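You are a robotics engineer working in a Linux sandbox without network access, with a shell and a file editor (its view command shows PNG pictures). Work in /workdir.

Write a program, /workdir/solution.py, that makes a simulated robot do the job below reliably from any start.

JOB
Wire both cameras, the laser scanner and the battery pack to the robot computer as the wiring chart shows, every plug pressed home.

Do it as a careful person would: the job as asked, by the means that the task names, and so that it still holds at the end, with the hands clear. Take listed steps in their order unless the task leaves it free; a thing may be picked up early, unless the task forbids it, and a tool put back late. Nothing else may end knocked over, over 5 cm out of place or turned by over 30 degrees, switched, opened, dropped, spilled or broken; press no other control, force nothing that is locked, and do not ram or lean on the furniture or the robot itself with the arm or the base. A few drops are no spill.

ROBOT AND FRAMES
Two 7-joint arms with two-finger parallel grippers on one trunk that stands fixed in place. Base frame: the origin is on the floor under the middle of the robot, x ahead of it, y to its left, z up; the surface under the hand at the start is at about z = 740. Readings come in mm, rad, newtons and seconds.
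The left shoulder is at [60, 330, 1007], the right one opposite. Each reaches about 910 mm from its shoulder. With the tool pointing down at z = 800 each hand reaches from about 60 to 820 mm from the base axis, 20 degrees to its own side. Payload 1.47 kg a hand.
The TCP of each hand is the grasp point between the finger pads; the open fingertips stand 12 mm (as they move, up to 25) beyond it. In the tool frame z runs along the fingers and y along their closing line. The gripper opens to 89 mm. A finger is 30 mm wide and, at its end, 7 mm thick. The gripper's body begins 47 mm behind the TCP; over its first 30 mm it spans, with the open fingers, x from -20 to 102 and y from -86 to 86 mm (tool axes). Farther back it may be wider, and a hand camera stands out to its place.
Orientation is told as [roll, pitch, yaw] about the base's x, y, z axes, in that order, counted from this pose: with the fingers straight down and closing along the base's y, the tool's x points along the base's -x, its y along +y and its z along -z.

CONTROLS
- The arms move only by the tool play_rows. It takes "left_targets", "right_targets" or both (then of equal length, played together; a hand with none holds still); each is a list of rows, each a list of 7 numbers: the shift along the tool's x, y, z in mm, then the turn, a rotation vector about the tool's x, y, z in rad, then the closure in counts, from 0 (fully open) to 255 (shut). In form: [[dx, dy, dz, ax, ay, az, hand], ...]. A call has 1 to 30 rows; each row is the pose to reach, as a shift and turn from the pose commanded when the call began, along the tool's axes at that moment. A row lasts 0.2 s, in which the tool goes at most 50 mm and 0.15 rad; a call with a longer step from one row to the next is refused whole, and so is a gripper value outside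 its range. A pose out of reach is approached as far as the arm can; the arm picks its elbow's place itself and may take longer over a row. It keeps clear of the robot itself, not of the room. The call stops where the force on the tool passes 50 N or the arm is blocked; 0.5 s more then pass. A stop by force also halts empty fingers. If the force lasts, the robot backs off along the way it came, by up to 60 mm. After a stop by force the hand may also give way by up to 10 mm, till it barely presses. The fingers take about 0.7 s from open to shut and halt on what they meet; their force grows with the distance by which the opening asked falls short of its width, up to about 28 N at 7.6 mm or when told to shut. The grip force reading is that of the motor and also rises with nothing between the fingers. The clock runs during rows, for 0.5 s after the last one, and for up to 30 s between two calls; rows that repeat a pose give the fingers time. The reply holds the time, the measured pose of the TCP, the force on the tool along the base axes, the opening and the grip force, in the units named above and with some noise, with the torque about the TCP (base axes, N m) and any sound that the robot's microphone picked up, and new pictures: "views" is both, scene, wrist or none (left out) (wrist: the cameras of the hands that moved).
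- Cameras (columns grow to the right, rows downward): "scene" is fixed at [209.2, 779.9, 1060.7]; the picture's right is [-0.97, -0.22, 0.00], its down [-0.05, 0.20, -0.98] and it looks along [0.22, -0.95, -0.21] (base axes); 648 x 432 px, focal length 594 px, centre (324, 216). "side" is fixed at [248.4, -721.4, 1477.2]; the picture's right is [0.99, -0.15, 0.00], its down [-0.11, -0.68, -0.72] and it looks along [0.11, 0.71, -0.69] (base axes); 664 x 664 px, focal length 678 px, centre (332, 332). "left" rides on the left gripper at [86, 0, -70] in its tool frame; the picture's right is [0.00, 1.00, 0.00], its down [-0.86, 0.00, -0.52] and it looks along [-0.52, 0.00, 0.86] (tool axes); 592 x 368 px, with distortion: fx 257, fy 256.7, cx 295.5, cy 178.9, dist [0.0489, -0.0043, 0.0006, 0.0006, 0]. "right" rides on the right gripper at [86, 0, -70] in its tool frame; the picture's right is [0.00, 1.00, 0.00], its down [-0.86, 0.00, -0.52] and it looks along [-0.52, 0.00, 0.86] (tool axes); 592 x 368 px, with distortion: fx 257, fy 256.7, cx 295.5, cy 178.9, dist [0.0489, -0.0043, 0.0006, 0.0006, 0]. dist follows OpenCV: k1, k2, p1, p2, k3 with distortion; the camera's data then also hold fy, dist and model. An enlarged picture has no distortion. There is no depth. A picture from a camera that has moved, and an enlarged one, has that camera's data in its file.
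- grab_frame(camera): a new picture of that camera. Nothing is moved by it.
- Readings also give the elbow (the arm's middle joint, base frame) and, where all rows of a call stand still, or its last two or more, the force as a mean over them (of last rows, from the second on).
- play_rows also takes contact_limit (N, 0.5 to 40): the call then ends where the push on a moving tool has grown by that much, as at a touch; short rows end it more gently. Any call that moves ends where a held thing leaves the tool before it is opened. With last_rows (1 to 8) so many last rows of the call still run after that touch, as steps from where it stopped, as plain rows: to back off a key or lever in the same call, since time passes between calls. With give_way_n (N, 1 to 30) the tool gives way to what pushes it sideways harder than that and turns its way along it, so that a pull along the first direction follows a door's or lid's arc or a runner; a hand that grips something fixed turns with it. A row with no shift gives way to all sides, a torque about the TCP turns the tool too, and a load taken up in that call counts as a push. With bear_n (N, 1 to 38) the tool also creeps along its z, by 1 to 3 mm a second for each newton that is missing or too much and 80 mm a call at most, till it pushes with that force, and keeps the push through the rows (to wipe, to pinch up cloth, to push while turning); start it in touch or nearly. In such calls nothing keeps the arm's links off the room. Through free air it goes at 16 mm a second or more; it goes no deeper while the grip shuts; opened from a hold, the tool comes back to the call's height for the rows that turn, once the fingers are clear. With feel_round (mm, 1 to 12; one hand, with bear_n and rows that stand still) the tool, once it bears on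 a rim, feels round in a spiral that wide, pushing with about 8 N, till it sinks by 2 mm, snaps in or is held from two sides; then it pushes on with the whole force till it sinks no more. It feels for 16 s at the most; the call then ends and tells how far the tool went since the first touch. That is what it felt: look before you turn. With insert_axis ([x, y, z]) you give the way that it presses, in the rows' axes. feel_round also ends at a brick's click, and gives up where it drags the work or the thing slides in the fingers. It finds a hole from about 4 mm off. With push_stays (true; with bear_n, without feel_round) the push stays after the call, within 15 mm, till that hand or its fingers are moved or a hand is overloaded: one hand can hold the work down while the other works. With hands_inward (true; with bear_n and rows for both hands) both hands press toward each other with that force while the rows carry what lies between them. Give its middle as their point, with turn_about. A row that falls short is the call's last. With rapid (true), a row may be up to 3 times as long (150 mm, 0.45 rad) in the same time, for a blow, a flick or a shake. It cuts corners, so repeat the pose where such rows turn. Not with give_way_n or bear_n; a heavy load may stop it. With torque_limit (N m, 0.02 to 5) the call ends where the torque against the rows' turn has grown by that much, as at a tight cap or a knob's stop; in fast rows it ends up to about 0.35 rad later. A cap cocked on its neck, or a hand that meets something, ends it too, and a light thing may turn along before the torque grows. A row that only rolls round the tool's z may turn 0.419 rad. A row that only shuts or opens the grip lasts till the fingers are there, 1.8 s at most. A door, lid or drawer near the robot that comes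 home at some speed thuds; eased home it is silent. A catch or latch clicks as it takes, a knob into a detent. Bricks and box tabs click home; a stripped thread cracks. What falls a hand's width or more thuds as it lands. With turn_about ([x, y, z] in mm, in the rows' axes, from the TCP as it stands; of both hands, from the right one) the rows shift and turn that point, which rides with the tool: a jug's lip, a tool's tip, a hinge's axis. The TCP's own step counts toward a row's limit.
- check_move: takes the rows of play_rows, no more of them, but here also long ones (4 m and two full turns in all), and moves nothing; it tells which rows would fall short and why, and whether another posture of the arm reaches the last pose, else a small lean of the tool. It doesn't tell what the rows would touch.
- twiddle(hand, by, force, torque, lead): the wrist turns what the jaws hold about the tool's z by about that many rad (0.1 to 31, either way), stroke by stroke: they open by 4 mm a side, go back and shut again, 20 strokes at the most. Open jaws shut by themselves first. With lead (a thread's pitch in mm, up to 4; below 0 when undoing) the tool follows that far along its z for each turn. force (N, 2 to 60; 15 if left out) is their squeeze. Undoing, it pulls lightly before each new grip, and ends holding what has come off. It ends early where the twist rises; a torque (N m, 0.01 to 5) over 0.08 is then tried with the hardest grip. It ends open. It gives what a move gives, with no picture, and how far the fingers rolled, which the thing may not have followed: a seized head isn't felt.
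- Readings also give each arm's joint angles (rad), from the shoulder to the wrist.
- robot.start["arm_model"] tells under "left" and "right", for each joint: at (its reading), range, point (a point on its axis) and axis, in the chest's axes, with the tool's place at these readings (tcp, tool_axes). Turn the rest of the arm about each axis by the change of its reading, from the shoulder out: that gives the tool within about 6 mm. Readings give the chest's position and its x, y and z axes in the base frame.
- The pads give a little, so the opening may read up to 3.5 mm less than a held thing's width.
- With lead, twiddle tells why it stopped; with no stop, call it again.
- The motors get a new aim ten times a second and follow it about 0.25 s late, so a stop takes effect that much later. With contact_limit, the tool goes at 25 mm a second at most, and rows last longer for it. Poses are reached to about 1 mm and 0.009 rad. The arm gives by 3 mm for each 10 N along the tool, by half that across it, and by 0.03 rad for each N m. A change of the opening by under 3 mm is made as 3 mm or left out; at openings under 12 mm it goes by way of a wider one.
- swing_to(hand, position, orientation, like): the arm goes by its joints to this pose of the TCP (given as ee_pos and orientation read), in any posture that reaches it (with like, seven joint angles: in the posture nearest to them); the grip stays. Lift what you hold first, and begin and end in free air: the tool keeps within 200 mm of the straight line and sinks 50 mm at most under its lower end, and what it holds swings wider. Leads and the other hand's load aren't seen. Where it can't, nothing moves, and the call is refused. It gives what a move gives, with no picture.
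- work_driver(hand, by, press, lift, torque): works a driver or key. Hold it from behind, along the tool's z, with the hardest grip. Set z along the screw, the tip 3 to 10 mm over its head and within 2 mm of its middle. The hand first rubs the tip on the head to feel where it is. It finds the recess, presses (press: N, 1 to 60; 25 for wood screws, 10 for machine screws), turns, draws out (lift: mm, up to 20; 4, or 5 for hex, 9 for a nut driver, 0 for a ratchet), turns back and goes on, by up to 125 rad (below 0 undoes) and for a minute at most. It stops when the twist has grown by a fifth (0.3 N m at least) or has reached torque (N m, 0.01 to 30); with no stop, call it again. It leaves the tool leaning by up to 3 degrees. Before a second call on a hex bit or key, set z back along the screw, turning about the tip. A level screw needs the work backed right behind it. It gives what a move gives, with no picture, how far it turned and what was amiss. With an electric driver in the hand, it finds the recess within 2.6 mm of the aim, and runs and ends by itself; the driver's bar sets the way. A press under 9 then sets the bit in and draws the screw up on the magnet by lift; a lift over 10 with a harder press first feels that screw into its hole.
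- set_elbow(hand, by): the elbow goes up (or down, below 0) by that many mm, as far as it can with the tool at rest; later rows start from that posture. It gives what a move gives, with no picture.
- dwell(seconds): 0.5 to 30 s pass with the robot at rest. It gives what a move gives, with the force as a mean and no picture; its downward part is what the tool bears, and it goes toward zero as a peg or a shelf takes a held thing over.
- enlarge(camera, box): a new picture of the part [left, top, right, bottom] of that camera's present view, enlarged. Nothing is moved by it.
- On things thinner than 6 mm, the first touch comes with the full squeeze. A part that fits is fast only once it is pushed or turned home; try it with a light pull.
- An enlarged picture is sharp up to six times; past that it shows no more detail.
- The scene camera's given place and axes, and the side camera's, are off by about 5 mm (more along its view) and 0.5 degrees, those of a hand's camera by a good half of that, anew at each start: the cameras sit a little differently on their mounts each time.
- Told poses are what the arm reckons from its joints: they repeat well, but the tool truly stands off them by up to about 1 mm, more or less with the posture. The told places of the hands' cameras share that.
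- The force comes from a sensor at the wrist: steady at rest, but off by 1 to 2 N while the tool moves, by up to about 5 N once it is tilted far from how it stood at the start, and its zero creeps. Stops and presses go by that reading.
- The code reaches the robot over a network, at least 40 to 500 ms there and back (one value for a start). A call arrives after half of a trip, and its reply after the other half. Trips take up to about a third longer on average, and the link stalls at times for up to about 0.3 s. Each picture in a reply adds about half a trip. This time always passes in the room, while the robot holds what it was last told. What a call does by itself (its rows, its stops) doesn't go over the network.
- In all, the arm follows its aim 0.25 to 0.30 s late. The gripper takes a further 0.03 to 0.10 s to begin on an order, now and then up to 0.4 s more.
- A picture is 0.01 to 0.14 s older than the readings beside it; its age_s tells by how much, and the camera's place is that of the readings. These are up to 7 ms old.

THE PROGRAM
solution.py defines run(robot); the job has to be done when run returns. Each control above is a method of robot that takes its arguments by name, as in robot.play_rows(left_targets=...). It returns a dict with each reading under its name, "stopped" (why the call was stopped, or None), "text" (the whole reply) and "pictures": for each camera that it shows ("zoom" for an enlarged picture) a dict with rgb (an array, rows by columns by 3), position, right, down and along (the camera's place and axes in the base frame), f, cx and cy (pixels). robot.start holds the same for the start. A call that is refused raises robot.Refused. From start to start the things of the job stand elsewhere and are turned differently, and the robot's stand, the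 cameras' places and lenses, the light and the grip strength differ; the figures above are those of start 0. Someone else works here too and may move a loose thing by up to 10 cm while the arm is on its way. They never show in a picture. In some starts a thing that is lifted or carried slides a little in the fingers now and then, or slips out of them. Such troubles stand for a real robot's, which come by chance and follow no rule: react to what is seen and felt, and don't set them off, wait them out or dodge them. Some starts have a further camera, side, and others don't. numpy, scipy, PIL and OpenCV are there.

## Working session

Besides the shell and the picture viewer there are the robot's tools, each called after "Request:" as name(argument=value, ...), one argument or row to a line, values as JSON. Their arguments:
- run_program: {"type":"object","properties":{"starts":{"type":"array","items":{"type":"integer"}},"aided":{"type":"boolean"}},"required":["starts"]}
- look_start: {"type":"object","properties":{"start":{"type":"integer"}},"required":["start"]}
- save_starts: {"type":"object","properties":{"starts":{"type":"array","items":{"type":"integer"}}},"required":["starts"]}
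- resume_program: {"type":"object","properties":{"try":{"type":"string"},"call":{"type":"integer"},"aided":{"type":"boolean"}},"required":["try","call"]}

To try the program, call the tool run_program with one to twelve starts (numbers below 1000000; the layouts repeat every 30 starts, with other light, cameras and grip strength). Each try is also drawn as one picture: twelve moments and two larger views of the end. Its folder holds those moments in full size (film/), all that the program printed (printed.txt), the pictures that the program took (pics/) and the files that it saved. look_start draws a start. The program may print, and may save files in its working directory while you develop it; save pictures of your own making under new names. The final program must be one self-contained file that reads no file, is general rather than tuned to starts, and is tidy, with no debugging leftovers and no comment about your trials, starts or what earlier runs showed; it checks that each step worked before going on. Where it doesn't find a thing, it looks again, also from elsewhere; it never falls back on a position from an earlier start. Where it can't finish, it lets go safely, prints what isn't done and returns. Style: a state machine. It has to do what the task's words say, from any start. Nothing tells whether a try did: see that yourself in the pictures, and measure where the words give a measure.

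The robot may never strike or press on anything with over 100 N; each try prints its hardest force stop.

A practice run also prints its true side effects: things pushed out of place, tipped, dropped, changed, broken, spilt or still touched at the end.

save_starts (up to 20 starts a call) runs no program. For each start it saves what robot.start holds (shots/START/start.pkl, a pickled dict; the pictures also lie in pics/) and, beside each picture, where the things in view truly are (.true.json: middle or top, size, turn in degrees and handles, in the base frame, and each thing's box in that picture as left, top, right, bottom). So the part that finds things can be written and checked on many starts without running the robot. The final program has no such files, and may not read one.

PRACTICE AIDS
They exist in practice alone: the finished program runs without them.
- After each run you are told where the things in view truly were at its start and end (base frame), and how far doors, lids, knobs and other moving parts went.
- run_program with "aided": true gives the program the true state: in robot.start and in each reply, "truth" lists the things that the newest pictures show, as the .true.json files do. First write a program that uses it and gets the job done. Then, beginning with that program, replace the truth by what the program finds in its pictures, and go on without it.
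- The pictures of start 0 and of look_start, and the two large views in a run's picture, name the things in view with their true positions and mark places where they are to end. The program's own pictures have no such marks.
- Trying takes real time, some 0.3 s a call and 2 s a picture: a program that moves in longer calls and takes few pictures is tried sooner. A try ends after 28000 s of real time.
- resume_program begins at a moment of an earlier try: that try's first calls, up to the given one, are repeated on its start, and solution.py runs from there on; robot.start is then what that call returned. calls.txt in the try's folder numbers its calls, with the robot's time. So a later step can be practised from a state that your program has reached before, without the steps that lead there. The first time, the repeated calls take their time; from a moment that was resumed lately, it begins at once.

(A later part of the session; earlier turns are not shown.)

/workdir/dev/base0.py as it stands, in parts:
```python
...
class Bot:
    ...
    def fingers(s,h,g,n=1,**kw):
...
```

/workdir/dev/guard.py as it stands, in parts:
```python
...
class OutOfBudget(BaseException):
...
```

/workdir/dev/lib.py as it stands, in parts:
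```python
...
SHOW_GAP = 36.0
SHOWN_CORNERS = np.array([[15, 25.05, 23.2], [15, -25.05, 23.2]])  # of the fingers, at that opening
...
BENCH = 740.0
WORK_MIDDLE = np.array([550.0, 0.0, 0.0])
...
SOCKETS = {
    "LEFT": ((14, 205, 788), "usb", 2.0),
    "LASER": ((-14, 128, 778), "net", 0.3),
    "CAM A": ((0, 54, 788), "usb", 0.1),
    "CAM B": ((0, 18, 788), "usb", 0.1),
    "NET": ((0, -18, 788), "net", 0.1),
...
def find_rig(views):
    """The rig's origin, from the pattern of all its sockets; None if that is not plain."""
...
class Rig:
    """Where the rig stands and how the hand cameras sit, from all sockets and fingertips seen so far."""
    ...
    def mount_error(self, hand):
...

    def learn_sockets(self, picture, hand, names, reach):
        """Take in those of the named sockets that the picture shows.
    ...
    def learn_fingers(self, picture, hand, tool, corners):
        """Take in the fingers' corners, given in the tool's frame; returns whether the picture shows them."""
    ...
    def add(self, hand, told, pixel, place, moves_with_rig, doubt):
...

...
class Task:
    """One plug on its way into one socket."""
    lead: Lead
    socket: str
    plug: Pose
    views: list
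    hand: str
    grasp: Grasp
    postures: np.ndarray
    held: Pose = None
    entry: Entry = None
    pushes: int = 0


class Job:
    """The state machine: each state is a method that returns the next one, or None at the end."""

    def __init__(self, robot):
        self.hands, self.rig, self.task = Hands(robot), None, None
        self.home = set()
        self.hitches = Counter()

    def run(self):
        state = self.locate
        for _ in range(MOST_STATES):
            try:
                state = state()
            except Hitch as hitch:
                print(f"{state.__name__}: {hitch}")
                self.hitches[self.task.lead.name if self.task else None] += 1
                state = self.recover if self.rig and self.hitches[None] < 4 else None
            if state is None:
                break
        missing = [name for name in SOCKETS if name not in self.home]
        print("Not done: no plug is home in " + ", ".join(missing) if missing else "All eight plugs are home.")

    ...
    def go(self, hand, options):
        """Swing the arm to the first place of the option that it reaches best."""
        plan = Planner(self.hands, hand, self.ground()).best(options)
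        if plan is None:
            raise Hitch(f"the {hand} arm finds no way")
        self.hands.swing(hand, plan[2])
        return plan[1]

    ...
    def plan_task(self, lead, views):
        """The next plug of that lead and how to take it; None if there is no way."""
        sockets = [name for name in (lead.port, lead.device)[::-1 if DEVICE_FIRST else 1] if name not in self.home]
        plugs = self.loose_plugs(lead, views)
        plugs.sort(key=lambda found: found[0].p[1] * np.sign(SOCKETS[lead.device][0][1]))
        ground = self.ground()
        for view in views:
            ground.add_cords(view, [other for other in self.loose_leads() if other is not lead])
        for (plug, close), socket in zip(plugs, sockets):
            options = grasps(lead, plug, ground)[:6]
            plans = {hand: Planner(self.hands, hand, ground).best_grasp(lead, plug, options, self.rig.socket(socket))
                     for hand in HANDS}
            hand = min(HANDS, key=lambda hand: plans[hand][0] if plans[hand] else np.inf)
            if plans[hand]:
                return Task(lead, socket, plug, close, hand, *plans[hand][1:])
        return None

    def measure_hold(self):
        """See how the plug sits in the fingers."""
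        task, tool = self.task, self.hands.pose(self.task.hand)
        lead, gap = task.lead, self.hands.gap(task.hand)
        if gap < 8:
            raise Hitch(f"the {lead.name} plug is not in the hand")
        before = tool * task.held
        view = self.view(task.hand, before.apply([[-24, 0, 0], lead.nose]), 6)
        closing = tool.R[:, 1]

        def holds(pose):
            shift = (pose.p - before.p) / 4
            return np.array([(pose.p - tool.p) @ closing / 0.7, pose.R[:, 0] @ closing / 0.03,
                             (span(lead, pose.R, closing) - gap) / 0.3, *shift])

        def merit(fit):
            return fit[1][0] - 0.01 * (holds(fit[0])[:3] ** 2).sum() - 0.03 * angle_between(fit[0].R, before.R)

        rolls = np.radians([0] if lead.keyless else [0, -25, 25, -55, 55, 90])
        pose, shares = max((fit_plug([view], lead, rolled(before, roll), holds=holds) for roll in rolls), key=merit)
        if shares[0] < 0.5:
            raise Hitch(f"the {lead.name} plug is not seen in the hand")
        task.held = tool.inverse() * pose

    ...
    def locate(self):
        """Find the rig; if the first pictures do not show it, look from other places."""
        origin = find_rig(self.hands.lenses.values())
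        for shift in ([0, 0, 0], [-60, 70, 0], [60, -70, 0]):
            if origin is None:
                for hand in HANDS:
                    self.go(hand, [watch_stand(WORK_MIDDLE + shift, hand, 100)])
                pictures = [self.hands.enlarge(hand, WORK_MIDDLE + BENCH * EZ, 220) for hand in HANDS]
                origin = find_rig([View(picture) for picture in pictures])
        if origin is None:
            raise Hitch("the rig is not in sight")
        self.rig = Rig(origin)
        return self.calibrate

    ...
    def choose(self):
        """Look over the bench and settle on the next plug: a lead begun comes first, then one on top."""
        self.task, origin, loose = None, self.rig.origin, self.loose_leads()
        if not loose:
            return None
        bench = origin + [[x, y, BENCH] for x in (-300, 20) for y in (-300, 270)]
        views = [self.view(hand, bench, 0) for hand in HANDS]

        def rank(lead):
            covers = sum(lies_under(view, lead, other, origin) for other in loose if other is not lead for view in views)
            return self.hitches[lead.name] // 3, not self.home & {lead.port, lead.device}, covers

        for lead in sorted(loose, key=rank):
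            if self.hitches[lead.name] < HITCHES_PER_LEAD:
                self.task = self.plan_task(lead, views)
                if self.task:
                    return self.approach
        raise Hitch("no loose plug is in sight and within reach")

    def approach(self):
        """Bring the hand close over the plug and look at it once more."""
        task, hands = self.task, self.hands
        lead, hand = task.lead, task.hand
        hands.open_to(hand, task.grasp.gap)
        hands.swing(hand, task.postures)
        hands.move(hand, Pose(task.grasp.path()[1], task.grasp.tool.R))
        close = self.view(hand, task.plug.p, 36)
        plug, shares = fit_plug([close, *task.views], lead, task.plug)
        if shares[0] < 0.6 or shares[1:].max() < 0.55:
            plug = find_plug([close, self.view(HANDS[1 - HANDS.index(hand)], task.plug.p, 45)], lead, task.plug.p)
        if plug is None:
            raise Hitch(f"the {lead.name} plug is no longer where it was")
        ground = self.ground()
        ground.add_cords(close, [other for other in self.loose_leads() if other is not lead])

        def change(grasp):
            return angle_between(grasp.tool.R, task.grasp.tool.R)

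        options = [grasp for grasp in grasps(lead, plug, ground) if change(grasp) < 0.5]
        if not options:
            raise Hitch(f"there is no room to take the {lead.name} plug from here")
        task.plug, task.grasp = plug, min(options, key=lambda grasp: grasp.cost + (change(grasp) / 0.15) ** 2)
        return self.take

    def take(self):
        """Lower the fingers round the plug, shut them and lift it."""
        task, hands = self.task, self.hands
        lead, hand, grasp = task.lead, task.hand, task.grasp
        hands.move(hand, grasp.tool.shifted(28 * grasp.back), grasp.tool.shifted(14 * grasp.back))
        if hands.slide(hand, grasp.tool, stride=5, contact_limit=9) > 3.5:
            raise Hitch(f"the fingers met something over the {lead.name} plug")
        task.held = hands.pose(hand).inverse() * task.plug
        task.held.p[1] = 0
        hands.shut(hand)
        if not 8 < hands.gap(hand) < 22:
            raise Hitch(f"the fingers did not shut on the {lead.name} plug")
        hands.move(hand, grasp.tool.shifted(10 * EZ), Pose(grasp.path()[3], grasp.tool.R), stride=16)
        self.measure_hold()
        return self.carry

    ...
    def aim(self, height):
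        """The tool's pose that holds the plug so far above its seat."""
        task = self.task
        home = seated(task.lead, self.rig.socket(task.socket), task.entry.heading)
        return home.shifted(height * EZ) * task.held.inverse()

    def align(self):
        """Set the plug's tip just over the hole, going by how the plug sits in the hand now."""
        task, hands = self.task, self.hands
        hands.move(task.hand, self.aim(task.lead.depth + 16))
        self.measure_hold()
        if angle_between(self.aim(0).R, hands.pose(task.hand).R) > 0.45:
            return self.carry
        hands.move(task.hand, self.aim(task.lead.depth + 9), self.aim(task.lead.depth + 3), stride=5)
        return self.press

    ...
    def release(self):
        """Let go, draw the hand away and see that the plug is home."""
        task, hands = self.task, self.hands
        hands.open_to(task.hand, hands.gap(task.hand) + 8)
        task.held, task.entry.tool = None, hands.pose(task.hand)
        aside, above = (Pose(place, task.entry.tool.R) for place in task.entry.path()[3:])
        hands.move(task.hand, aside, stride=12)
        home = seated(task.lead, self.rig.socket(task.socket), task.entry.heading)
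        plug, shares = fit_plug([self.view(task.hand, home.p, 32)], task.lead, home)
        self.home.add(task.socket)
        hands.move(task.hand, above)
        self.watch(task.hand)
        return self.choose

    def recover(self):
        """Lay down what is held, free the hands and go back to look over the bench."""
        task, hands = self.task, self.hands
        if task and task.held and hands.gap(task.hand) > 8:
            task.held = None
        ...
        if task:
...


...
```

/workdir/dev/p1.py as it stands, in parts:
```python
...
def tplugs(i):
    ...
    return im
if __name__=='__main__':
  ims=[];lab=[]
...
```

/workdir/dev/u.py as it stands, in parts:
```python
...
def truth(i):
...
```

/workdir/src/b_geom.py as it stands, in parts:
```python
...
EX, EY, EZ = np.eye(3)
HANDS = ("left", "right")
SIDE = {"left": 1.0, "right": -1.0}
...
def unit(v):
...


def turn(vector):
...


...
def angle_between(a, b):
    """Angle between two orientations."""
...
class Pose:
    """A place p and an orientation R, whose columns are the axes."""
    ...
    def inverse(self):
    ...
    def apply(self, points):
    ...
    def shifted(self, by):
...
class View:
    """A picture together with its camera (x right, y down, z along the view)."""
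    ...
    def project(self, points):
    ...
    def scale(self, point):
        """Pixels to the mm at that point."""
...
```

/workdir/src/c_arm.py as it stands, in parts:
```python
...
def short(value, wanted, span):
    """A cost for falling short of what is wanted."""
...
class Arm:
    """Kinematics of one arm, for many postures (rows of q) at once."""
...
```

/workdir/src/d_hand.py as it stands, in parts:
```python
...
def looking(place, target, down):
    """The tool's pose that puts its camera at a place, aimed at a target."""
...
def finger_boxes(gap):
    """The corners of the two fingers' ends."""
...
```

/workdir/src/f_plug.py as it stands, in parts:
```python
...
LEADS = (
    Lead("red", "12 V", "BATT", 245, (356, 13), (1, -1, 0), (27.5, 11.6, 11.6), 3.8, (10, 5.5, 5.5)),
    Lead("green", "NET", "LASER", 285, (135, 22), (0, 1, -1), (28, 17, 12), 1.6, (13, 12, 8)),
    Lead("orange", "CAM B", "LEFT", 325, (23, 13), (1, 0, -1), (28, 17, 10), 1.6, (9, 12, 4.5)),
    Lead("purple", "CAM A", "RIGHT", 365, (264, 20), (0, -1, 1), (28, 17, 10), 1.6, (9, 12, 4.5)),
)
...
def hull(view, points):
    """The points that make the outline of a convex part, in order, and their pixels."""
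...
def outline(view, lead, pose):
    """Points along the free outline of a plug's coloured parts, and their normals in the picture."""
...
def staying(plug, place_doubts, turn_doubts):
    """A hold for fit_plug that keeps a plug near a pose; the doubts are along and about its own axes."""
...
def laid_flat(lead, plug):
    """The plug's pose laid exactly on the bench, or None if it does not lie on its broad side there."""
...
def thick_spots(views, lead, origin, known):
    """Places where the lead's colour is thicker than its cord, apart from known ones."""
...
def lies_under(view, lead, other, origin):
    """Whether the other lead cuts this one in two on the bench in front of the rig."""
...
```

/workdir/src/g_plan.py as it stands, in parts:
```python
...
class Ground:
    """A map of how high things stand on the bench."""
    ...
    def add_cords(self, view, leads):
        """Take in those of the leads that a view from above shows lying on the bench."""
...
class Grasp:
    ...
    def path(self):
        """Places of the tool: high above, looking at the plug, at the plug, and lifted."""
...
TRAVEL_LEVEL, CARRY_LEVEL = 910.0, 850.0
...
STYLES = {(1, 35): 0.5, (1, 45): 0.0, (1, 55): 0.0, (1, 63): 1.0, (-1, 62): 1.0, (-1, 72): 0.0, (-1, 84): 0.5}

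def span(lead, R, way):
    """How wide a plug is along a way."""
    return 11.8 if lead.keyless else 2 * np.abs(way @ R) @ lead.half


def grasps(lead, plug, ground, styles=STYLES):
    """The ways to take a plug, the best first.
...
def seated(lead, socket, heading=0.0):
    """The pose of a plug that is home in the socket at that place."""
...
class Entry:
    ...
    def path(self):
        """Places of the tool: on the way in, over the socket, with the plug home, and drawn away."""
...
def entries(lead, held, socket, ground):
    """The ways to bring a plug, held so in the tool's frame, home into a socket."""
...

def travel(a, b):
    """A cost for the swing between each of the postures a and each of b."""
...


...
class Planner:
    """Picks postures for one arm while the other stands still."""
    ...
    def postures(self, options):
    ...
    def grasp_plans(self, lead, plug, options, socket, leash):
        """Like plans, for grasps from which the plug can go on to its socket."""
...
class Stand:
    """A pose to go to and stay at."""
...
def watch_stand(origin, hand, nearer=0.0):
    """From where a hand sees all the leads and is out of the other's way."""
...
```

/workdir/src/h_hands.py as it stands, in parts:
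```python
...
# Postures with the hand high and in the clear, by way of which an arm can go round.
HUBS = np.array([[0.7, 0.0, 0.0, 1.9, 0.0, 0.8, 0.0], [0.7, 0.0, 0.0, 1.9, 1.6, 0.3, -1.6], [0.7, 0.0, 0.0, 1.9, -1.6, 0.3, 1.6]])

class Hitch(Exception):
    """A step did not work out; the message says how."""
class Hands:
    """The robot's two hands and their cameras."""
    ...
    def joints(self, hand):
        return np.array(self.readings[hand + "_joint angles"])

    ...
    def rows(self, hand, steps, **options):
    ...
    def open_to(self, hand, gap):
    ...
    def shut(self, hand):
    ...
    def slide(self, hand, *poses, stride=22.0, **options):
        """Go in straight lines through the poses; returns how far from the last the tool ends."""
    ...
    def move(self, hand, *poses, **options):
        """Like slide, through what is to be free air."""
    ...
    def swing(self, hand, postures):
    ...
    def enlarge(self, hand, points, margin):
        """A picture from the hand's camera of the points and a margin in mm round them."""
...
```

```bash
cd /workdir && python - <<'E'
def sub(f,a,b):
    s=open(f).read(); assert s.count(a)==1,(f,a,s.count(a)); open(f,'w').write(s.replace(a,b))
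sub('src/h_hands.py',"HUBS = np.array([[0.7, 0.0, 0.0, 1.9, 0.0, 0.8, 0.0], [0.7, 0.0, 0.0, 1.9, 1.6, 0.3, -1.6], [0.7, 0.0, 0.0, 1.9, -1.6, 0.3, 1.6]])",
"HUBS = np.array([[1.1, 0, 0, 1.9, 0, 0.8, 0], [1.1, 0, 0, 1.9, 1.6, 0.3, -1.6], [1.1, 0, 0, 1.9, -1.6, 0.3, 1.6]])")
E
cat > src/j_job.py <<'E'

# ---------------------------------------------------------------- the job

HITCHES_PER_LEAD = 8
MOST_STATES = 500


@dataclass
class Task:
    """One plug on its way into one socket."""
    lead: Lead
    socket: str
    plug: Pose
    hand: str
    plans: list
    leash: tuple
    grasp: Grasp = None
    held: Pose = None    # the plug in the tool's frame
    entry: Entry = None
    hole: np.ndarray = None
    searches: int = 0


class Job:
    """The state machine: each state is a method that returns the next one, or None at the end."""

    def __init__(self, robot):
        self.hands, self.rig, self.task = Hands(robot), None, None
        self.home = set()
        self.hitches = Counter()

    def run(self):
        state = self.locate
        for _ in range(MOST_STATES):
            try:
                state = state()
            except Hitch as hitch:
                print(f"{state.__name__}: {hitch}")
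                self.hitches[self.task.lead.name if self.task else None] += 1
                state = self.recover if self.rig and self.hitches[None] < 4 else None
            if state is None:
                break
        missing = [name for name in SOCKETS if name not in self.home]
        print("Not done: no plug is home in " + ", ".join(missing) if missing else "All eight plugs are home.")

    # ---- helpers

    def ground(self):
        return Ground(self.rig.origin if self.rig else WORK_MIDDLE, self.home)

    def view(self, hand, points, margin):
        view = View(self.hands.enlarge(hand, points, margin), self.rig.mount_error(hand))
        tool = self.hands.pose(hand)
        view.covers = [hull(view, tool.apply(box))[1] for box in finger_boxes(self.hands.gap(hand))]
        return view

    def sight_sockets(self, hand, names, margin, reach):
        """Look at sockets, to know better where they are; returns the places of those seen."""
        picture = self.hands.enlarge(hand, [self.rig.socket(name) for name in names], margin)
        return self.rig.learn_sockets(picture, hand, [name for name in names if name not in self.home], reach)

    def follow(self, hand, plans):
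        """Swing the arm by the first of the plans that the robot accepts; returns that plan's option."""
        start = self.hands.joints(hand)
        for plan in plans[:4]:
            try:
                self.hands.swing(hand, plan.postures)
                return plan.option
            except Hitch:
                if np.abs(self.hands.joints(hand) - start).max() > 0.05:
                    raise
        raise Hitch(f"the {hand} arm finds no way")

    def go(self, hand, options, leash=None):
        """Swing the arm to the first place of the option that it reaches best."""
        return self.follow(hand, Planner(self.hands, hand, self.ground()).plans(options, leash))

    def watch(self, hand):
        stand = watch_stand(self.rig.origin, hand)
        if np.linalg.norm(self.hands.pose(hand).p - stand.tool.p) > 25:
            self.go(hand, [stand])

    def loose_leads(self):
        return [lead for lead in LEADS if not {lead.port, lead.device} <= self.home]

    def loose_plugs(self, lead, views):
        """The poses of the lead's plugs that are not home."""
        known = [seated(lead, self.rig.socket(name)).p for name in (lead.port, lead.device) if name in self.home]
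        found = []
        for spot in thick_spots(views, lead, self.rig.origin, known):
            if len(found) + len(known) < 2 and all(np.linalg.norm(spot - plug.p) > 30 for plug in found):
                plug = find_plug([self.view(hand, spot, 45) for hand in HANDS], lead, spot)
                if plug and all(np.linalg.norm(plug.p - p) > 9 for p in known + [other.p for other in found]):
                    found.append(laid_flat(lead, plug) or plug)
        return found

    def plan_task(self, lead, views):
        """The next plug of that lead and how to take it; None if there is no way."""
        plugs = self.loose_plugs(lead, views)
        ground = self.ground()
        for view in views:
            ground.add_cords(view, [other for other in self.loose_leads() if other is not lead])
        sockets = [name for name in (lead.port, lead.device) if name not in self.home]
        anchors = [self.rig.socket(name) + 38 * EZ for name in (lead.port, lead.device) if name in self.home]
        leash = (anchors[0], 0.8 * lead.length + 30) if anchors else (self.rig.origin, np.inf)
        styles = pick_styles(bool(anchors))
        pairs = [(trailing_cost(lead, [p for p in plugs if p is not plug], self.rig.socket(name), self.rig.origin),
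                  plug, name) for plug in plugs for name in sockets]
        best, task = np.inf, None
        for cost, plug, socket in sorted(pairs, key=lambda pair: pair[0]):
            options = grasps(lead, plug, ground, styles)[:6] if cost + 4 < best else []
            for hand in HANDS:
                planner = Planner(self.hands, hand, ground)
                plans = planner.grasp_plans(lead, plug, options, self.rig.socket(socket), leash)
                if plans and cost + plans[0].cost < best:
                    best, task = cost + plans[0].cost, Task(lead, socket, plug, hand, plans, leash)
        return task

    def measure_hold(self):
        """See how the plug sits in the fingers."""
        task, tool = self.task, self.hands.pose(self.task.hand)
        lead, gap = task.lead, self.hands.gap(task.hand)
        if gap < 8:
            raise Hitch(f"the {lead.name} plug is not in the hand")
        before = tool * task.held
        view = self.view(task.hand, before.apply([[-24, 0, 0], lead.nose]), 8)
        pose, shares = fit_held(view, lead, before, tool, gap)
        if shares[0] < 0.5:
            raise Hitch(f"the {lead.name} plug is not seen in the hand")
        task.held = tool.inverse() * pose

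    def aim(self, height):
        """The tool's pose that holds the plug so far above its seat."""
        task = self.task
        return seated(task.lead, task.hole + height * EZ, task.entry.heading) * task.held.inverse()

    def height(self):
        """How far the plug in the hand stands above its seat."""
        return self.hands.pose(self.task.hand).p[2] - self.aim(0).p[2]

    def peck(self, offset):
        """Lower the tip gently at an offset from the hole; returns how far below the socket's top it got."""
        task, hands = self.task, self.hands
        over = self.aim(task.lead.depth + 2.5).shifted(offset)
        raised = Pose([*hands.pose(task.hand).p[:2], over.p[2]], over.R)
        hands.slide(task.hand, raised, over, over, over.shifted(-7 * EZ), stride=1.0, contact_limit=4)
        return task.lead.depth - self.height()

    # ---- states

    def locate(self):
        """Find the rig; if the first pictures do not show it, look from other places."""
        origin = find_rig(self.hands.lenses.values())
        for shift in ([0, 0, 0], [-60, 70, 0], [60, -70, 0]):
            if origin is None:
                for hand in HANDS:
                    self.go(hand, [watch_stand(WORK_MIDDLE + shift, hand, 100)])
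                pictures = [self.hands.enlarge(hand, WORK_MIDDLE + BENCH * EZ, 220) for hand in HANDS]
                origin = find_rig([View(picture) for picture in pictures])
        if origin is None:
            raise Hitch("the rig is not in sight")
        self.rig = Rig(origin)
        return self.calibrate

    def calibrate(self):
        """Look at the sockets and at the fingertips, which tells how the cameras really sit."""
        hands, rig = self.hands, self.rig
        for hand in HANDS:
            hands.open_to(hand, SHOW_GAP)
            self.watch(hand)
        for hand in HANDS:
            self.sight_sockets(hand, SOCKETS, 30, 15)
        for hand in HANDS:
            self.go(hand, [Stand(looking(rig.origin + [x, SIDE[hand] * y, 960], rig.origin + [-70, 0, BENCH], -EX))
                           for x in (-110, -70) for y in (-30, 20, 70)])
            for _ in range(4):
                picture = hands.enlarge(hand, hands.pose(hand).apply(SHOWN_CORNERS), 12)
                if rig.learn_fingers(picture, hand, hands.pose(hand), SHOWN_CORNERS):
                    break
                hands.move(hand, hands.pose(hand).shifted([-12, 9 * SIDE[hand], 0]))
            self.sight_sockets(hand, [lead.port for lead in LEADS], 20, 9)
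            self.watch(hand)
        return self.choose

    def choose(self):
        """Look over the bench and settle on the next plug: a lead begun comes first, then one on top."""
        self.task, origin, loose = None, self.rig.origin, self.loose_leads()
        if not loose:
            return None
        bench = origin + [[x, y, BENCH] for x in (-300, 20) for y in (-300, 270)]
        views = [self.view(hand, bench, 0) for hand in HANDS]

        def rank(lead):
            covers = sum(lies_under(view, lead, other, origin) for other in loose if other is not lead for view in views)
            return self.hitches[lead.name] // 3, not self.home & {lead.port, lead.device}, covers

        for lead in sorted(loose, key=rank):
            if self.hitches[lead.name] < HITCHES_PER_LEAD:
                self.task = self.plan_task(lead, views)
                if self.task:
                    return self.approach
        raise Hitch("no loose plug is in sight and within reach")

    def approach(self):
        """Bring the hand close over the plug and look at it once more."""
        task, hands = self.task, self.hands
        lead, hand = task.lead, task.hand
        hands.open_to(hand, task.plans[0].option.gap)
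        planned = self.follow(hand, task.plans)
        hands.move(hand, Pose(planned.path()[1], planned.tool.R))
        close = self.view(hand, task.plug.p, 36)
        plug, shares = fit_near(close, lead, task.plug)
        if shares[0] < 0.6:
            raise Hitch(f"the {lead.name} plug is no longer where it was")
        ground = self.ground()
        ground.add_cords(close, [other for other in self.loose_leads() if other is not lead])

        def change(grasp):
            return angle_between(grasp.tool.R, planned.tool.R)

        options = [grasp for grasp in grasps(lead, plug, ground) if change(grasp) < 0.5]
        if not options:
            raise Hitch(f"there is no room to take the {lead.name} plug from here")
        task.plug, task.grasp = plug, min(options, key=lambda grasp: grasp.cost + (change(grasp) / 0.1) ** 2)
        return self.take

    def take(self):
        """Lower the fingers round the plug, shut them and lift it."""
        task, hands = self.task, self.hands
        lead, hand, grasp = task.lead, task.hand, task.grasp
        hands.move(hand, grasp.tool.shifted(28 * grasp.back), grasp.tool.shifted(14 * grasp.back))
        if hands.slide(hand, grasp.tool, stride=3, contact_limit=6) > 3.5:
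            raise Hitch(f"the fingers met something over the {lead.name} plug")
        task.held = squared(lead, hands.pose(hand).inverse() * task.plug)
        hands.shut(hand)
        if not 8 < hands.gap(hand) < 21:
            raise Hitch(f"the fingers did not shut on the {lead.name} plug")
        hands.move(hand, grasp.tool.shifted(10 * EZ), Pose(grasp.path()[3], grasp.tool.R), stride=16)
        self.measure_hold()
        return self.carry

    def carry(self):
        """Turn the plug nose down, bring it over its socket and look at that."""
        task = self.task
        task.hole = self.rig.socket(task.socket)
        task.entry = self.go(task.hand, entries(task.lead, task.held, task.hole, self.ground()), task.leash)
        self.hands.move(task.hand, self.aim(45))
        seen = self.sight_sockets(task.hand, [task.socket], 18, 4)
        task.hole = seen.get(task.socket, task.hole)
        task.hole[2] = self.rig.socket(task.socket)[2]
        return self.align

    def align(self):
        """Set the plug's tip just over the hole, going by how the plug sits in the hand now."""
        task, hands = self.task, self.hands
        hands.move(task.hand, self.aim(task.lead.depth + 16))
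        self.measure_hold()
        if angle_between(self.aim(0).R, hands.pose(task.hand).R) > 0.45:
            return self.carry
        hands.move(task.hand, self.aim(task.lead.depth + 10), self.aim(task.lead.depth + 4), stride=5)
        return self.probe

    def probe(self):
        raise NotImplementedError

    def press(self):
        raise NotImplementedError

    def release(self):
        """Let go, draw the hand away and see that the plug is home."""
        task, hands = self.task, self.hands
        hands.open_to(task.hand, hands.gap(task.hand) + 8)
        task.held, task.entry.tool = None, hands.pose(task.hand)
        aside, above = (Pose(place, task.entry.tool.R) for place in task.entry.path()[3:])
        hands.move(task.hand, aside, stride=12)
        home = seated(task.lead, self.rig.socket(task.socket), task.entry.heading)
        plug, shares = fit_plug([self.view(task.hand, home.p, 32)], task.lead, home)
        self.home.add(task.socket)
        hands.move(task.hand, above)
        self.watch(task.hand)
        return self.choose

    def recover(self):
        """Lay down what is held, free the hands and go back to look over the bench."""
        task, hands = self.task, self.hands
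        if task and task.held and hands.gap(task.hand) > 8:
            task.held = None
            if hands.pose(task.hand).p[2] > task.grasp.tool.p[2] + 20:
                self.go(task.hand, [Stand(Pose(task.grasp.path()[3], task.grasp.tool.R))], task.leash)
                hands.move(task.hand, task.grasp.tool.shifted(25 * EZ))
                hands.slide(task.hand, task.grasp.tool.shifted(2 * EZ), stride=5, contact_limit=6)
        if task:
            hands.open_to(task.hand, 30)
        for hand in HANDS:
            pose = hands.pose(hand)
            if pose.p[2] < TRAVEL_LEVEL - 10:
                hands.slide(hand, pose.shifted((TRAVEL_LEVEL - pose.p[2]) * EZ))
            self.watch(hand)
        return self.choose


def pick_styles(second):
    return STYLES


def run(robot):
    Job(robot).run()
E
cat >> src/f_plug.py <<'E'


def fit_near(view, lead, plug):
    """Correct a plug's pose, known from afar, by one close view."""
    flat = laid_flat(lead, plug)
    holds = staying(flat, [4, 4, 0.1], [0.01, 0.005, 0.1]) if flat else staying(plug, [1.5] * 3, [0.06, 0.03, 0.05])
    return fit_plug([view], lead, flat or plug, holds=holds)


def span(lead, R, way):
    """How wide a plug is along a way."""
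    return 11.8 if lead.keyless else 2 * np.abs(way @ R) @ lead.half


def squared(lead, held):
    """A plug's pose in the tool's frame once the fingers have shut on two of its sides."""
    way = unit(held.R[:, 0] * [1, 0, 1])
    flat = np.stack([way, EY, np.cross(way, EY)], 1)
    quarters = [flat @ turn(k * np.pi / 2 * EX) for k in range(4)]
    return Pose(held.p * [1, 0, 1], min(quarters, key=lambda R: angle_between(R, held.R)))


def fit_held(view, lead, before, tool, gap):
    """The pose of a plug in the fingers, from the hand's own camera and from how it sat before."""
    closing = tool.R[:, 1]
    stays = staying(before, [2.5, 1.2, 1.2], [0.3, 0.035, 0.035])

    def holds(pose):
        return np.array([(pose.p - tool.p) @ closing / 0.4, pose.R[:, 0] @ closing / 0.02,
                         (span(lead, pose.R, closing) - gap) / 0.5, *stays(pose)])

    return fit_plug([view], lead, before, holds=holds)
E
python - <<'E'
def sub(f,a,b):
    s=open(f).read(); assert s.count(a)==1,(f,a,s.count(a)); open(f,'w').write(s.replace(a,b))
f='/workdir/src/g_plan.py'
sub(f,'''def span(lead, R, way):
    """How wide a plug is along a way."""
    return 11.8 if lead.keyless else 2 * np.abs(way @ R) @ lead.half


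''','')
sub(f,'''def travel(a, b):''','''def trailing_cost(lead, others, socket, origin):
    """How badly a lead's other plug will lie once the first is in that socket.

    It lies best when the cord has drawn it a little way after it and it stays clear of the rig.
    """
    if not others:
        return 0.0
    way = (others[0].p - socket) * [1, 1, 0]
    apart, natural = np.linalg.norm(way), 0.7 * lead.length - 15
    ends = socket + way * min(1, (natural + 15) / apart)
    askew = short(others[0].R[:, 0] @ unit(way), 0.7, 0.2)
    return short(apart - natural, 20, 20) + short(natural - apart, -60, 110) + short(origin[0] - ends[0], 85, 16) + askew


def travel(a, b):''')
E
cat > dev/dbg.py <<'E'

# ---------------------------------------------------------------- DEV LOGGING
import builtins as _b, sys as _sys, os as _os
BUDGET=(170,500)
np.set_printoptions(precision=1,suppress=True,linewidth=220)
_log=open('log.txt','w')
def note(*a): _b.print(*a,file=_log,flush=True)
def print(*a): note('!!',*a); _b.print(*[str(x)[:70] for x in a])
def _P(P): return f"p{P.p} d{(P.R[:,0]*100).round().astype(int)} roll{np.degrees(np.arctan2(P.R[2,1],P.R[2,2])):.0f}"
def _H(P):
    d=P.R[:,0]; return f"p{P.p} lean{np.degrees(np.arctan2(d[0],d[2])):.1f} yaw{np.degrees(d[1]):.1f} roll{(np.degrees(np.arctan2(P.R[1,2],-P.R[1,1]))+90)%180-90:.1f}"
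def _T(J,L,P):
    c=P.p+P.R[:,0]*(L.depth-10)/2; T=[np.array(t['centre'])-c for t in J.hands.readings.get('truth') or [] if t['name']==L.name+' plug']
    return 'true-est'+str(min(T,key=np.linalg.norm)) if T else ''
_n=[0]
def _draw(name,v,L,P):
    k=1.0; im=np.clip(255*(v.rgb[:,:,::-1]/255.)**.75,0,255).astype(np.uint8).copy()
    if P is not None and v.scale(P.p)>0:
        pts,_=outline(v,L,P)
        for q in v.project(pts): cv2.circle(im,tuple(np.round(q*8).astype(int)),7,(0,255,255),-1,cv2.LINE_AA,3)
        cv2.polylines(im,[np.round(hull(v,P.apply(L.tip))[1]*8).astype(np.int32)],True,(255,0,0),1,cv2.LINE_AA,3)
    _n[0]+=1; cv2.imwrite(f'd{_n[0]:03d}_{name}.jpg',im); return f'd{_n[0]:03d}'
def _keep(name,**k):
    def pk(x):
        if isinstance(x,Pose): return ('pose',x.p,x.R)
        if isinstance(x,View): return ('view',cv2.imencode('.png',x.rgb)[1],x.camera.p,x.camera.R,x.f,x.centre,x.covers)
        if isinstance(x,Lead): return ('lead',x.name)
        if isinstance(x,list): return [pk(y) for y in x]
        return x
    _pickle.dump({a:pk(b) for a,b in k.items()},open(f'k{_n[0]:03d}_{name}.pkl','wb'))
_fits=[]
_fp=fit_plug
def fit_plug(views,lead,pose,*a,**k):
    r=_fp(views,lead,pose,*a,**k); _fits.append((views,r,pose)); return r
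def _wrap(cls,name,after):
    if not hasattr(cls,name): return
    f=getattr(cls,name)
    @functools.wraps(f)
    def g(self,*a,**k):
        _fits.clear() if cls is Job else None; t=_time.process_time()
        try: r=f(self,*a,**k)
        except Hitch:
            if cls is Job and _fits and self.task:
                v,(P,sh),P0=_fits[-1]; note('  fail',_draw('fail_'+name,v[0],self.task.lead,P),[x[1][1].round(2).tolist() for x in _fits][:6],_T(self,self.task.lead,P0))
                _keep('fail_'+name,views=v,lead=self.task.lead,before=P0,tool=self.hands.pose(self.task.hand),gap=self.hands.gap(self.task.hand),truth=self.hands.readings.get('truth')); _fits.clear()
            raise
        after(self,r,_time.process_time()-t,*a,**k); return r
    setattr(cls,name,g)
def _call(s,r,t,control,**k):
    s.ncall=getattr(s,'ncall',0)+1
    if control in('play_rows','swing_to'):
        h=k.get('hand') or ('left' if 'left_targets' in k else 'right'); x=r['text']
        extra=[l for l in x.split('\n') if not l.startswith(('left','right','clock','chest')) and l.strip()]
        note(f"    #{s.ncall} {control[:5]} {h[0]} t{r['clock']:.0f} p{np.array(r[h+'_ee_pos'])} q{s.joints(h)} F{np.array(r[h+'_contact_force'])} M{np.array(r[h+'_moment'])*100} gap{r[h+'_finger_gap']}",(r['stopped'] or '')[:90],' | '.join(extra)[:200])
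_wrap(Hands,'call',_call)
_fpl=find_plug
def find_plug(views,lead,near):
    P=_fpl(views,lead,near)
    if P is None: note('  noplug',lead.name,near,[_draw('none',v,lead,None) for v in views]); _keep('none',views=views,lead=lead,near=near)
    else: note('  plug',lead.name,_P(P.shifted(-_J[0].rig.origin)),_fp(views,lead,P,(1,))[1].round(2).tolist(),_T(_J[0],lead,P),[_draw('far',v,lead,P) for v in views][0]); _keep('far',views=views,lead=lead,near=near,pose=P)
    return P
def _pt(s,r,t,lead,views):
    p=r and r.plans[0]
    note(f'#{s.hands.ncall} TASK',lead.name,'NONE' if r is None else f"{r.socket} {r.hand} y{r.plug.p[1]-s.rig.origin[1]:.0f} plan{p.cost:.1f} grasp{p.option.cost:.1f} {p.option.style} {_H(p.option.tool.inverse()*r.plug)}",f'cpu{t:.1f}')
_wrap(Job,'plan_task',_pt)
def _ap(s,r,t):
    k=s.task; v,(P,sh),P0=_fits[-1]; note(' close',_P(k.plug.shifted(-s.rig.origin)),f'cost{k.grasp.cost:.1f}',k.grasp.style,_H(k.grasp.tool.inverse()*k.plug),sh.round(2).tolist(),_T(s,k.lead,k.plug),_draw('close',v[0],k.lead,k.plug))
    _keep('close',views=v,lead=k.lead,before=P0,pose=P,truth=s.hands.readings.get('truth'))
_wrap(Job,'approach',_ap)
def _mh(s,r,t):
    k=s.task; T=s.hands.pose(k.hand); P=T*k.held; v=_fits[0][0][0]; note(' held',_H(k.held),'gap',s.hands.gap(k.hand),_fp([v],k.lead,P,(1,))[1].round(2).tolist(),_T(s,k.lead,P),_draw('held',v,k.lead,P))
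    _keep('held',views=[v],lead=k.lead,before=_fits[0][2],pose=P,tool=T,gap=s.hands.gap(k.hand),truth=s.hands.readings.get('truth'))
_wrap(Job,'measure_hold',_mh)
def _ss(s,r,t,*a): note(' sockets',len(r),'origin',s.rig.origin,*([n+str(p-s.rig.socket(n)) for n,p in r.items()] if len(a[1])==1 else [s.rig.mount_error(h).p for h in HANDS]))
_wrap(Job,'sight_sockets',_ss)
def _rl(s,r,t):
    k=s.task
    if _fits: v,(P,sh),_=_fits[-1]; note(' seated',k.socket,P.p-seated(k.lead,s.rig.socket(k.socket)).p,sh.round(2).tolist(),_T(s,k.lead,seated(k.lead,s.rig.socket(k.socket))),_draw('seated',v[0],k.lead,P))
_wrap(Job,'release',_rl)
_J=[]
def main(robot):
    _J.append(Job(robot))
    try: _J[0].run()
    except Exception:
        import traceback; note(traceback.format_exc()); _b.print(traceback.format_exc()[-300:])
E
sed -i "s/^    print('real start.*$//; s/^    print('real end.*/    note('real',round(_time.time()-g._t),'cpu',round(_time.process_time()),g.spent)/" dev/guard.py
cat > dev/x2.py <<'E'
# experiment: map the hole, then press in steps
BUDGET=(135,600)
_mode={}
def pick_styles(second):
    return STYLES if second else {k:v for k,v in STYLES.items() if k[0]==_mode['flip']}
def _F(s): return np.array(s.hands.readings[s.task.hand+'_contact_force'])
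def probe(s):
    k=s.task
    if s.home: raise OutOfBudget()
    def line(axis,base,offs):
        d=[]
        for o in offs:
            d.append(s.peck(base+o*axis)); e=s.hands.pose(k.hand).p-s.aim(0).p
            note(f'  peck {o:+.1f} at{e[:2]} depth {d[-1]:.1f} F{_F(s)}')
        d=np.array(d); hit=d>d.max()-1.0
        note(' LINE',k.lead.name,k.grasp.style,axis,offs[0],d.round(1)); return base+axis*offs[hit].mean()
    b=line(EX,np.zeros(3),np.arange(-3,3.1,0.6)); b=line(EY,b,np.arange(-2,2.1,0.5)); note(' best',b)
    s.peck(b); s.measure_hold(); return s.press
def press(s):
    k=s.task; H=s.hands; f0=_F(s)
    for i in range(14):
        r=H.rows(k.hand,[[*(H.pose(k.hand).R.T@[0,0,-0.7*j]),0,0,0] for j in (1,2)])
        e=H.pose(k.hand).p-s.aim(0).p; note(f'  push at{e} F{_F(s)}','SNAP' if 'snap' in r['text'] else '',r['stopped'] or '')
        if 'snap' in r['text'] or _F(s)[2]>36 or r['stopped']: break
    s.measure_hold(); return s.release
Job.probe=probe; Job.press=press
_main=main
def main(robot):
    o=find_rig([View(robot.start['pictures'][h]) for h in HANDS]); i=int(_os.getcwd().split('start')[-1].split('_')[0]) if 'start' in _os.getcwd() else 0
    note(_os.getcwd(),i); _mode['flip']=1 if i%2 else -1
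    g=globals(); n=(i//2)%4; first=LEADS[n]; Job.loose_leads0=Job.loose_leads
    pt=Job.plan_task; Job.plan_task=lambda s,lead,views: pt(s,first,views)
    _main(robot)
E
./dev/mk.sh dev/x2.py; cd dev; cat > o1.py <<'E'
from p1 import *
import time
class FH:
    def __init__(s,st): s.arms={h:Arm(st,h) for h in HANDS}; s.q={h:np.array(st[h+'_joint angles']) for h in HANDS}; s.hubs={h:[s.q[h],*HUBS] for h in HANDS}
    def joints(s,h): return s.q[h]
def setup(i):
    b=[t for t in truth(i) if t['name']=='battery'][0]['centre']; o=np.array([b[0]+80,b[1]+352,0.]); H=FH(start(i)); G=Ground(o)
    for h in HANDS:
        p=Planner(H,h,G).plans([watch_stand(o,h)])
        if not p: print(i,'no watch',h)
        else: H.q[h]=p[0].postures[-1]
    return o,H,G
if __name__=='__main__':
  for i in eval(sys.argv[1]):
    o,H,G=setup(i); t=time.time(); row=[]
    for h in HANDS:
        p=Planner(H,h,G).plans([Stand(looking(o+[x,SIDE[h]*y,960],o+[-70,0,BENCH],-EX)) for x in (-110,-70) for y in (-30,20,70)]); row.append(p and round(p[0].cost))
    for L in LEADS:
        Ps=sorted([P for l,P,_ in tplugs(i) if l is L],key=lambda P:P.p[1]); row.append('|')
        for n,P in enumerate(Ps):
          op=None
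          for s in (L.port,L.device):
            tc=trailing_cost(L,[Ps[1-n]],o+SOCKETS[s][0],o)
            if tc>12: continue
            op=op or grasps(L,P,G)[:6]
            pl=[Planner(H,h,G).grasp_plans(L,P,op,o+SOCKETS[s][0],(o,np.inf)) for h in HANDS]
            row.append('-+'[n]+s.replace(' ','')+'%.0f:'%tc+'/'.join('-' if not p else '%.0f%s'%(p[0].cost,'ab'[p[0].option.style[0]<0]) for p in pl))
    print(i,o[:2],*row,round(time.time()-t),flush=True)
E
(python o1.py '(0,1,3,8)' & python o1.py '(4,11,22,25)'; wait) | grep '|'
```

```text
0 [475. -28.] 5 5 | -12V1:6a/7b -BATT0:6a/7b +12V0:5b/3a +BATT9:6b/3a | -NET0:4a/6b -LASER9:7a/6b +NET2:6b/6a +LASER0:11a/5a | +CAMB0:7b/8a +LEFT9:19a/9b | -CAMA2:8a/14a -RIGHT2:16b/26a +CAMA0:7b/7a +RIGHT10:11b/15a 19
4 [625.  72.] 5 5 | -12V5:5a/6b -BATT7:6b/6b | -NET0:4a/6b +NET3:6b/5a +LASER2:9a/6a | -CAMB0:6a/7b +CAMB0:8b/7a +LEFT2:11b/24b | -CAMA3:10a/7b -RIGHT2:13b/7b +CAMA1:7b/7b +RIGHT6:8b/8a 20
1 [475. 122.] 6 5 | -12V0:5a/6b -BATT3:4a/6b +12V3:7b/4a | -NET1:7a/5b +NET0:10a/4a +LASER1:26a/6a | -CAMB0:14a/6b +CAMB0:18a/7a +LEFT3:26a/27b | -CAMA0:18a/7b -RIGHT3:8b/9b +CAMA0:21a/7a 13
11 [575.  72.] 4 5 | -12V4:6a/6b -BATT0:6a/6b +12V0:6b/3a +BATT3:6b/3a | -NET0:4a/6b -LASER3:6a/8b +NET5:7b/5a +LASER0:10a/6a | -CAMB1:12a/7b +CAMB0:7b/7b +LEFT5:13a/18b | -CAMA2:8b/7b -RIGHT2:7b/7b +CAMA0:8b/7a +RIGHT8:8b/8b 24
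3 [475. -78.] 4 5 | -12V0:4a/7b -BATT0:4a/8b +12V0:5b/3a +BATT10:5b/4a | -NET0:4a/9a +NET9:6b/6a +LASER0:7b/4a | -CAMB7:22a/13a +CAMB0:6b/11b +LEFT6:11b/9b | -CAMA1:6b/9a -RIGHT2:15b/27a +CAMA0:7b/8a +RIGHT8:15b/19a 16
22 [625.  22.] 5 5 | -12V8:8a/6b -BATT0:8a/7b +12V4:5b/4a +BATT5:6b/5b | -NET0:4a/6b -LASER6:5a/7b +NET4:6b/4a +LASER0:7b/5a | -CAMB5:13a/7b +CAMB1:7b/7b +LEFT5:9b/14b | -CAMA0:6a/7b -RIGHT4:10b/8b +CAMA0:8b/7b 13
8 [525. 122.] 6 5 | -12V0:4a/6b -BATT0:4a/6b +12V0:6b/3a +BATT11:6b/3a | -NET0:4a/5b -LASER8:11a/10b +NET3:9b/10a +LASER0:17a/12a | -CAMB0:9a/6b +CAMB0:13a/9a +LEFT2:20a/31b | -CAMA3:9a/7b -RIGHT2:13b/7b +CAMA1:15a/7a +RIGHT6:16b/7a 21
25 [475.  72.] 5 4 | -12V1:4a/6b -BATT4:4a/6b +12V2:7b/4a | -NET0:5a/5b -LASER10:9a/7b +NET1:8b/4a +LASER0:20a/4a | -CAMB0:9a/7b +CAMB0:14a/6a +LEFT3:25a/16b | -CAMA6:10a/8a -RIGHT1:15b/8a +CAMA2:9a/8b +RIGHT3:14b/9a 16
```

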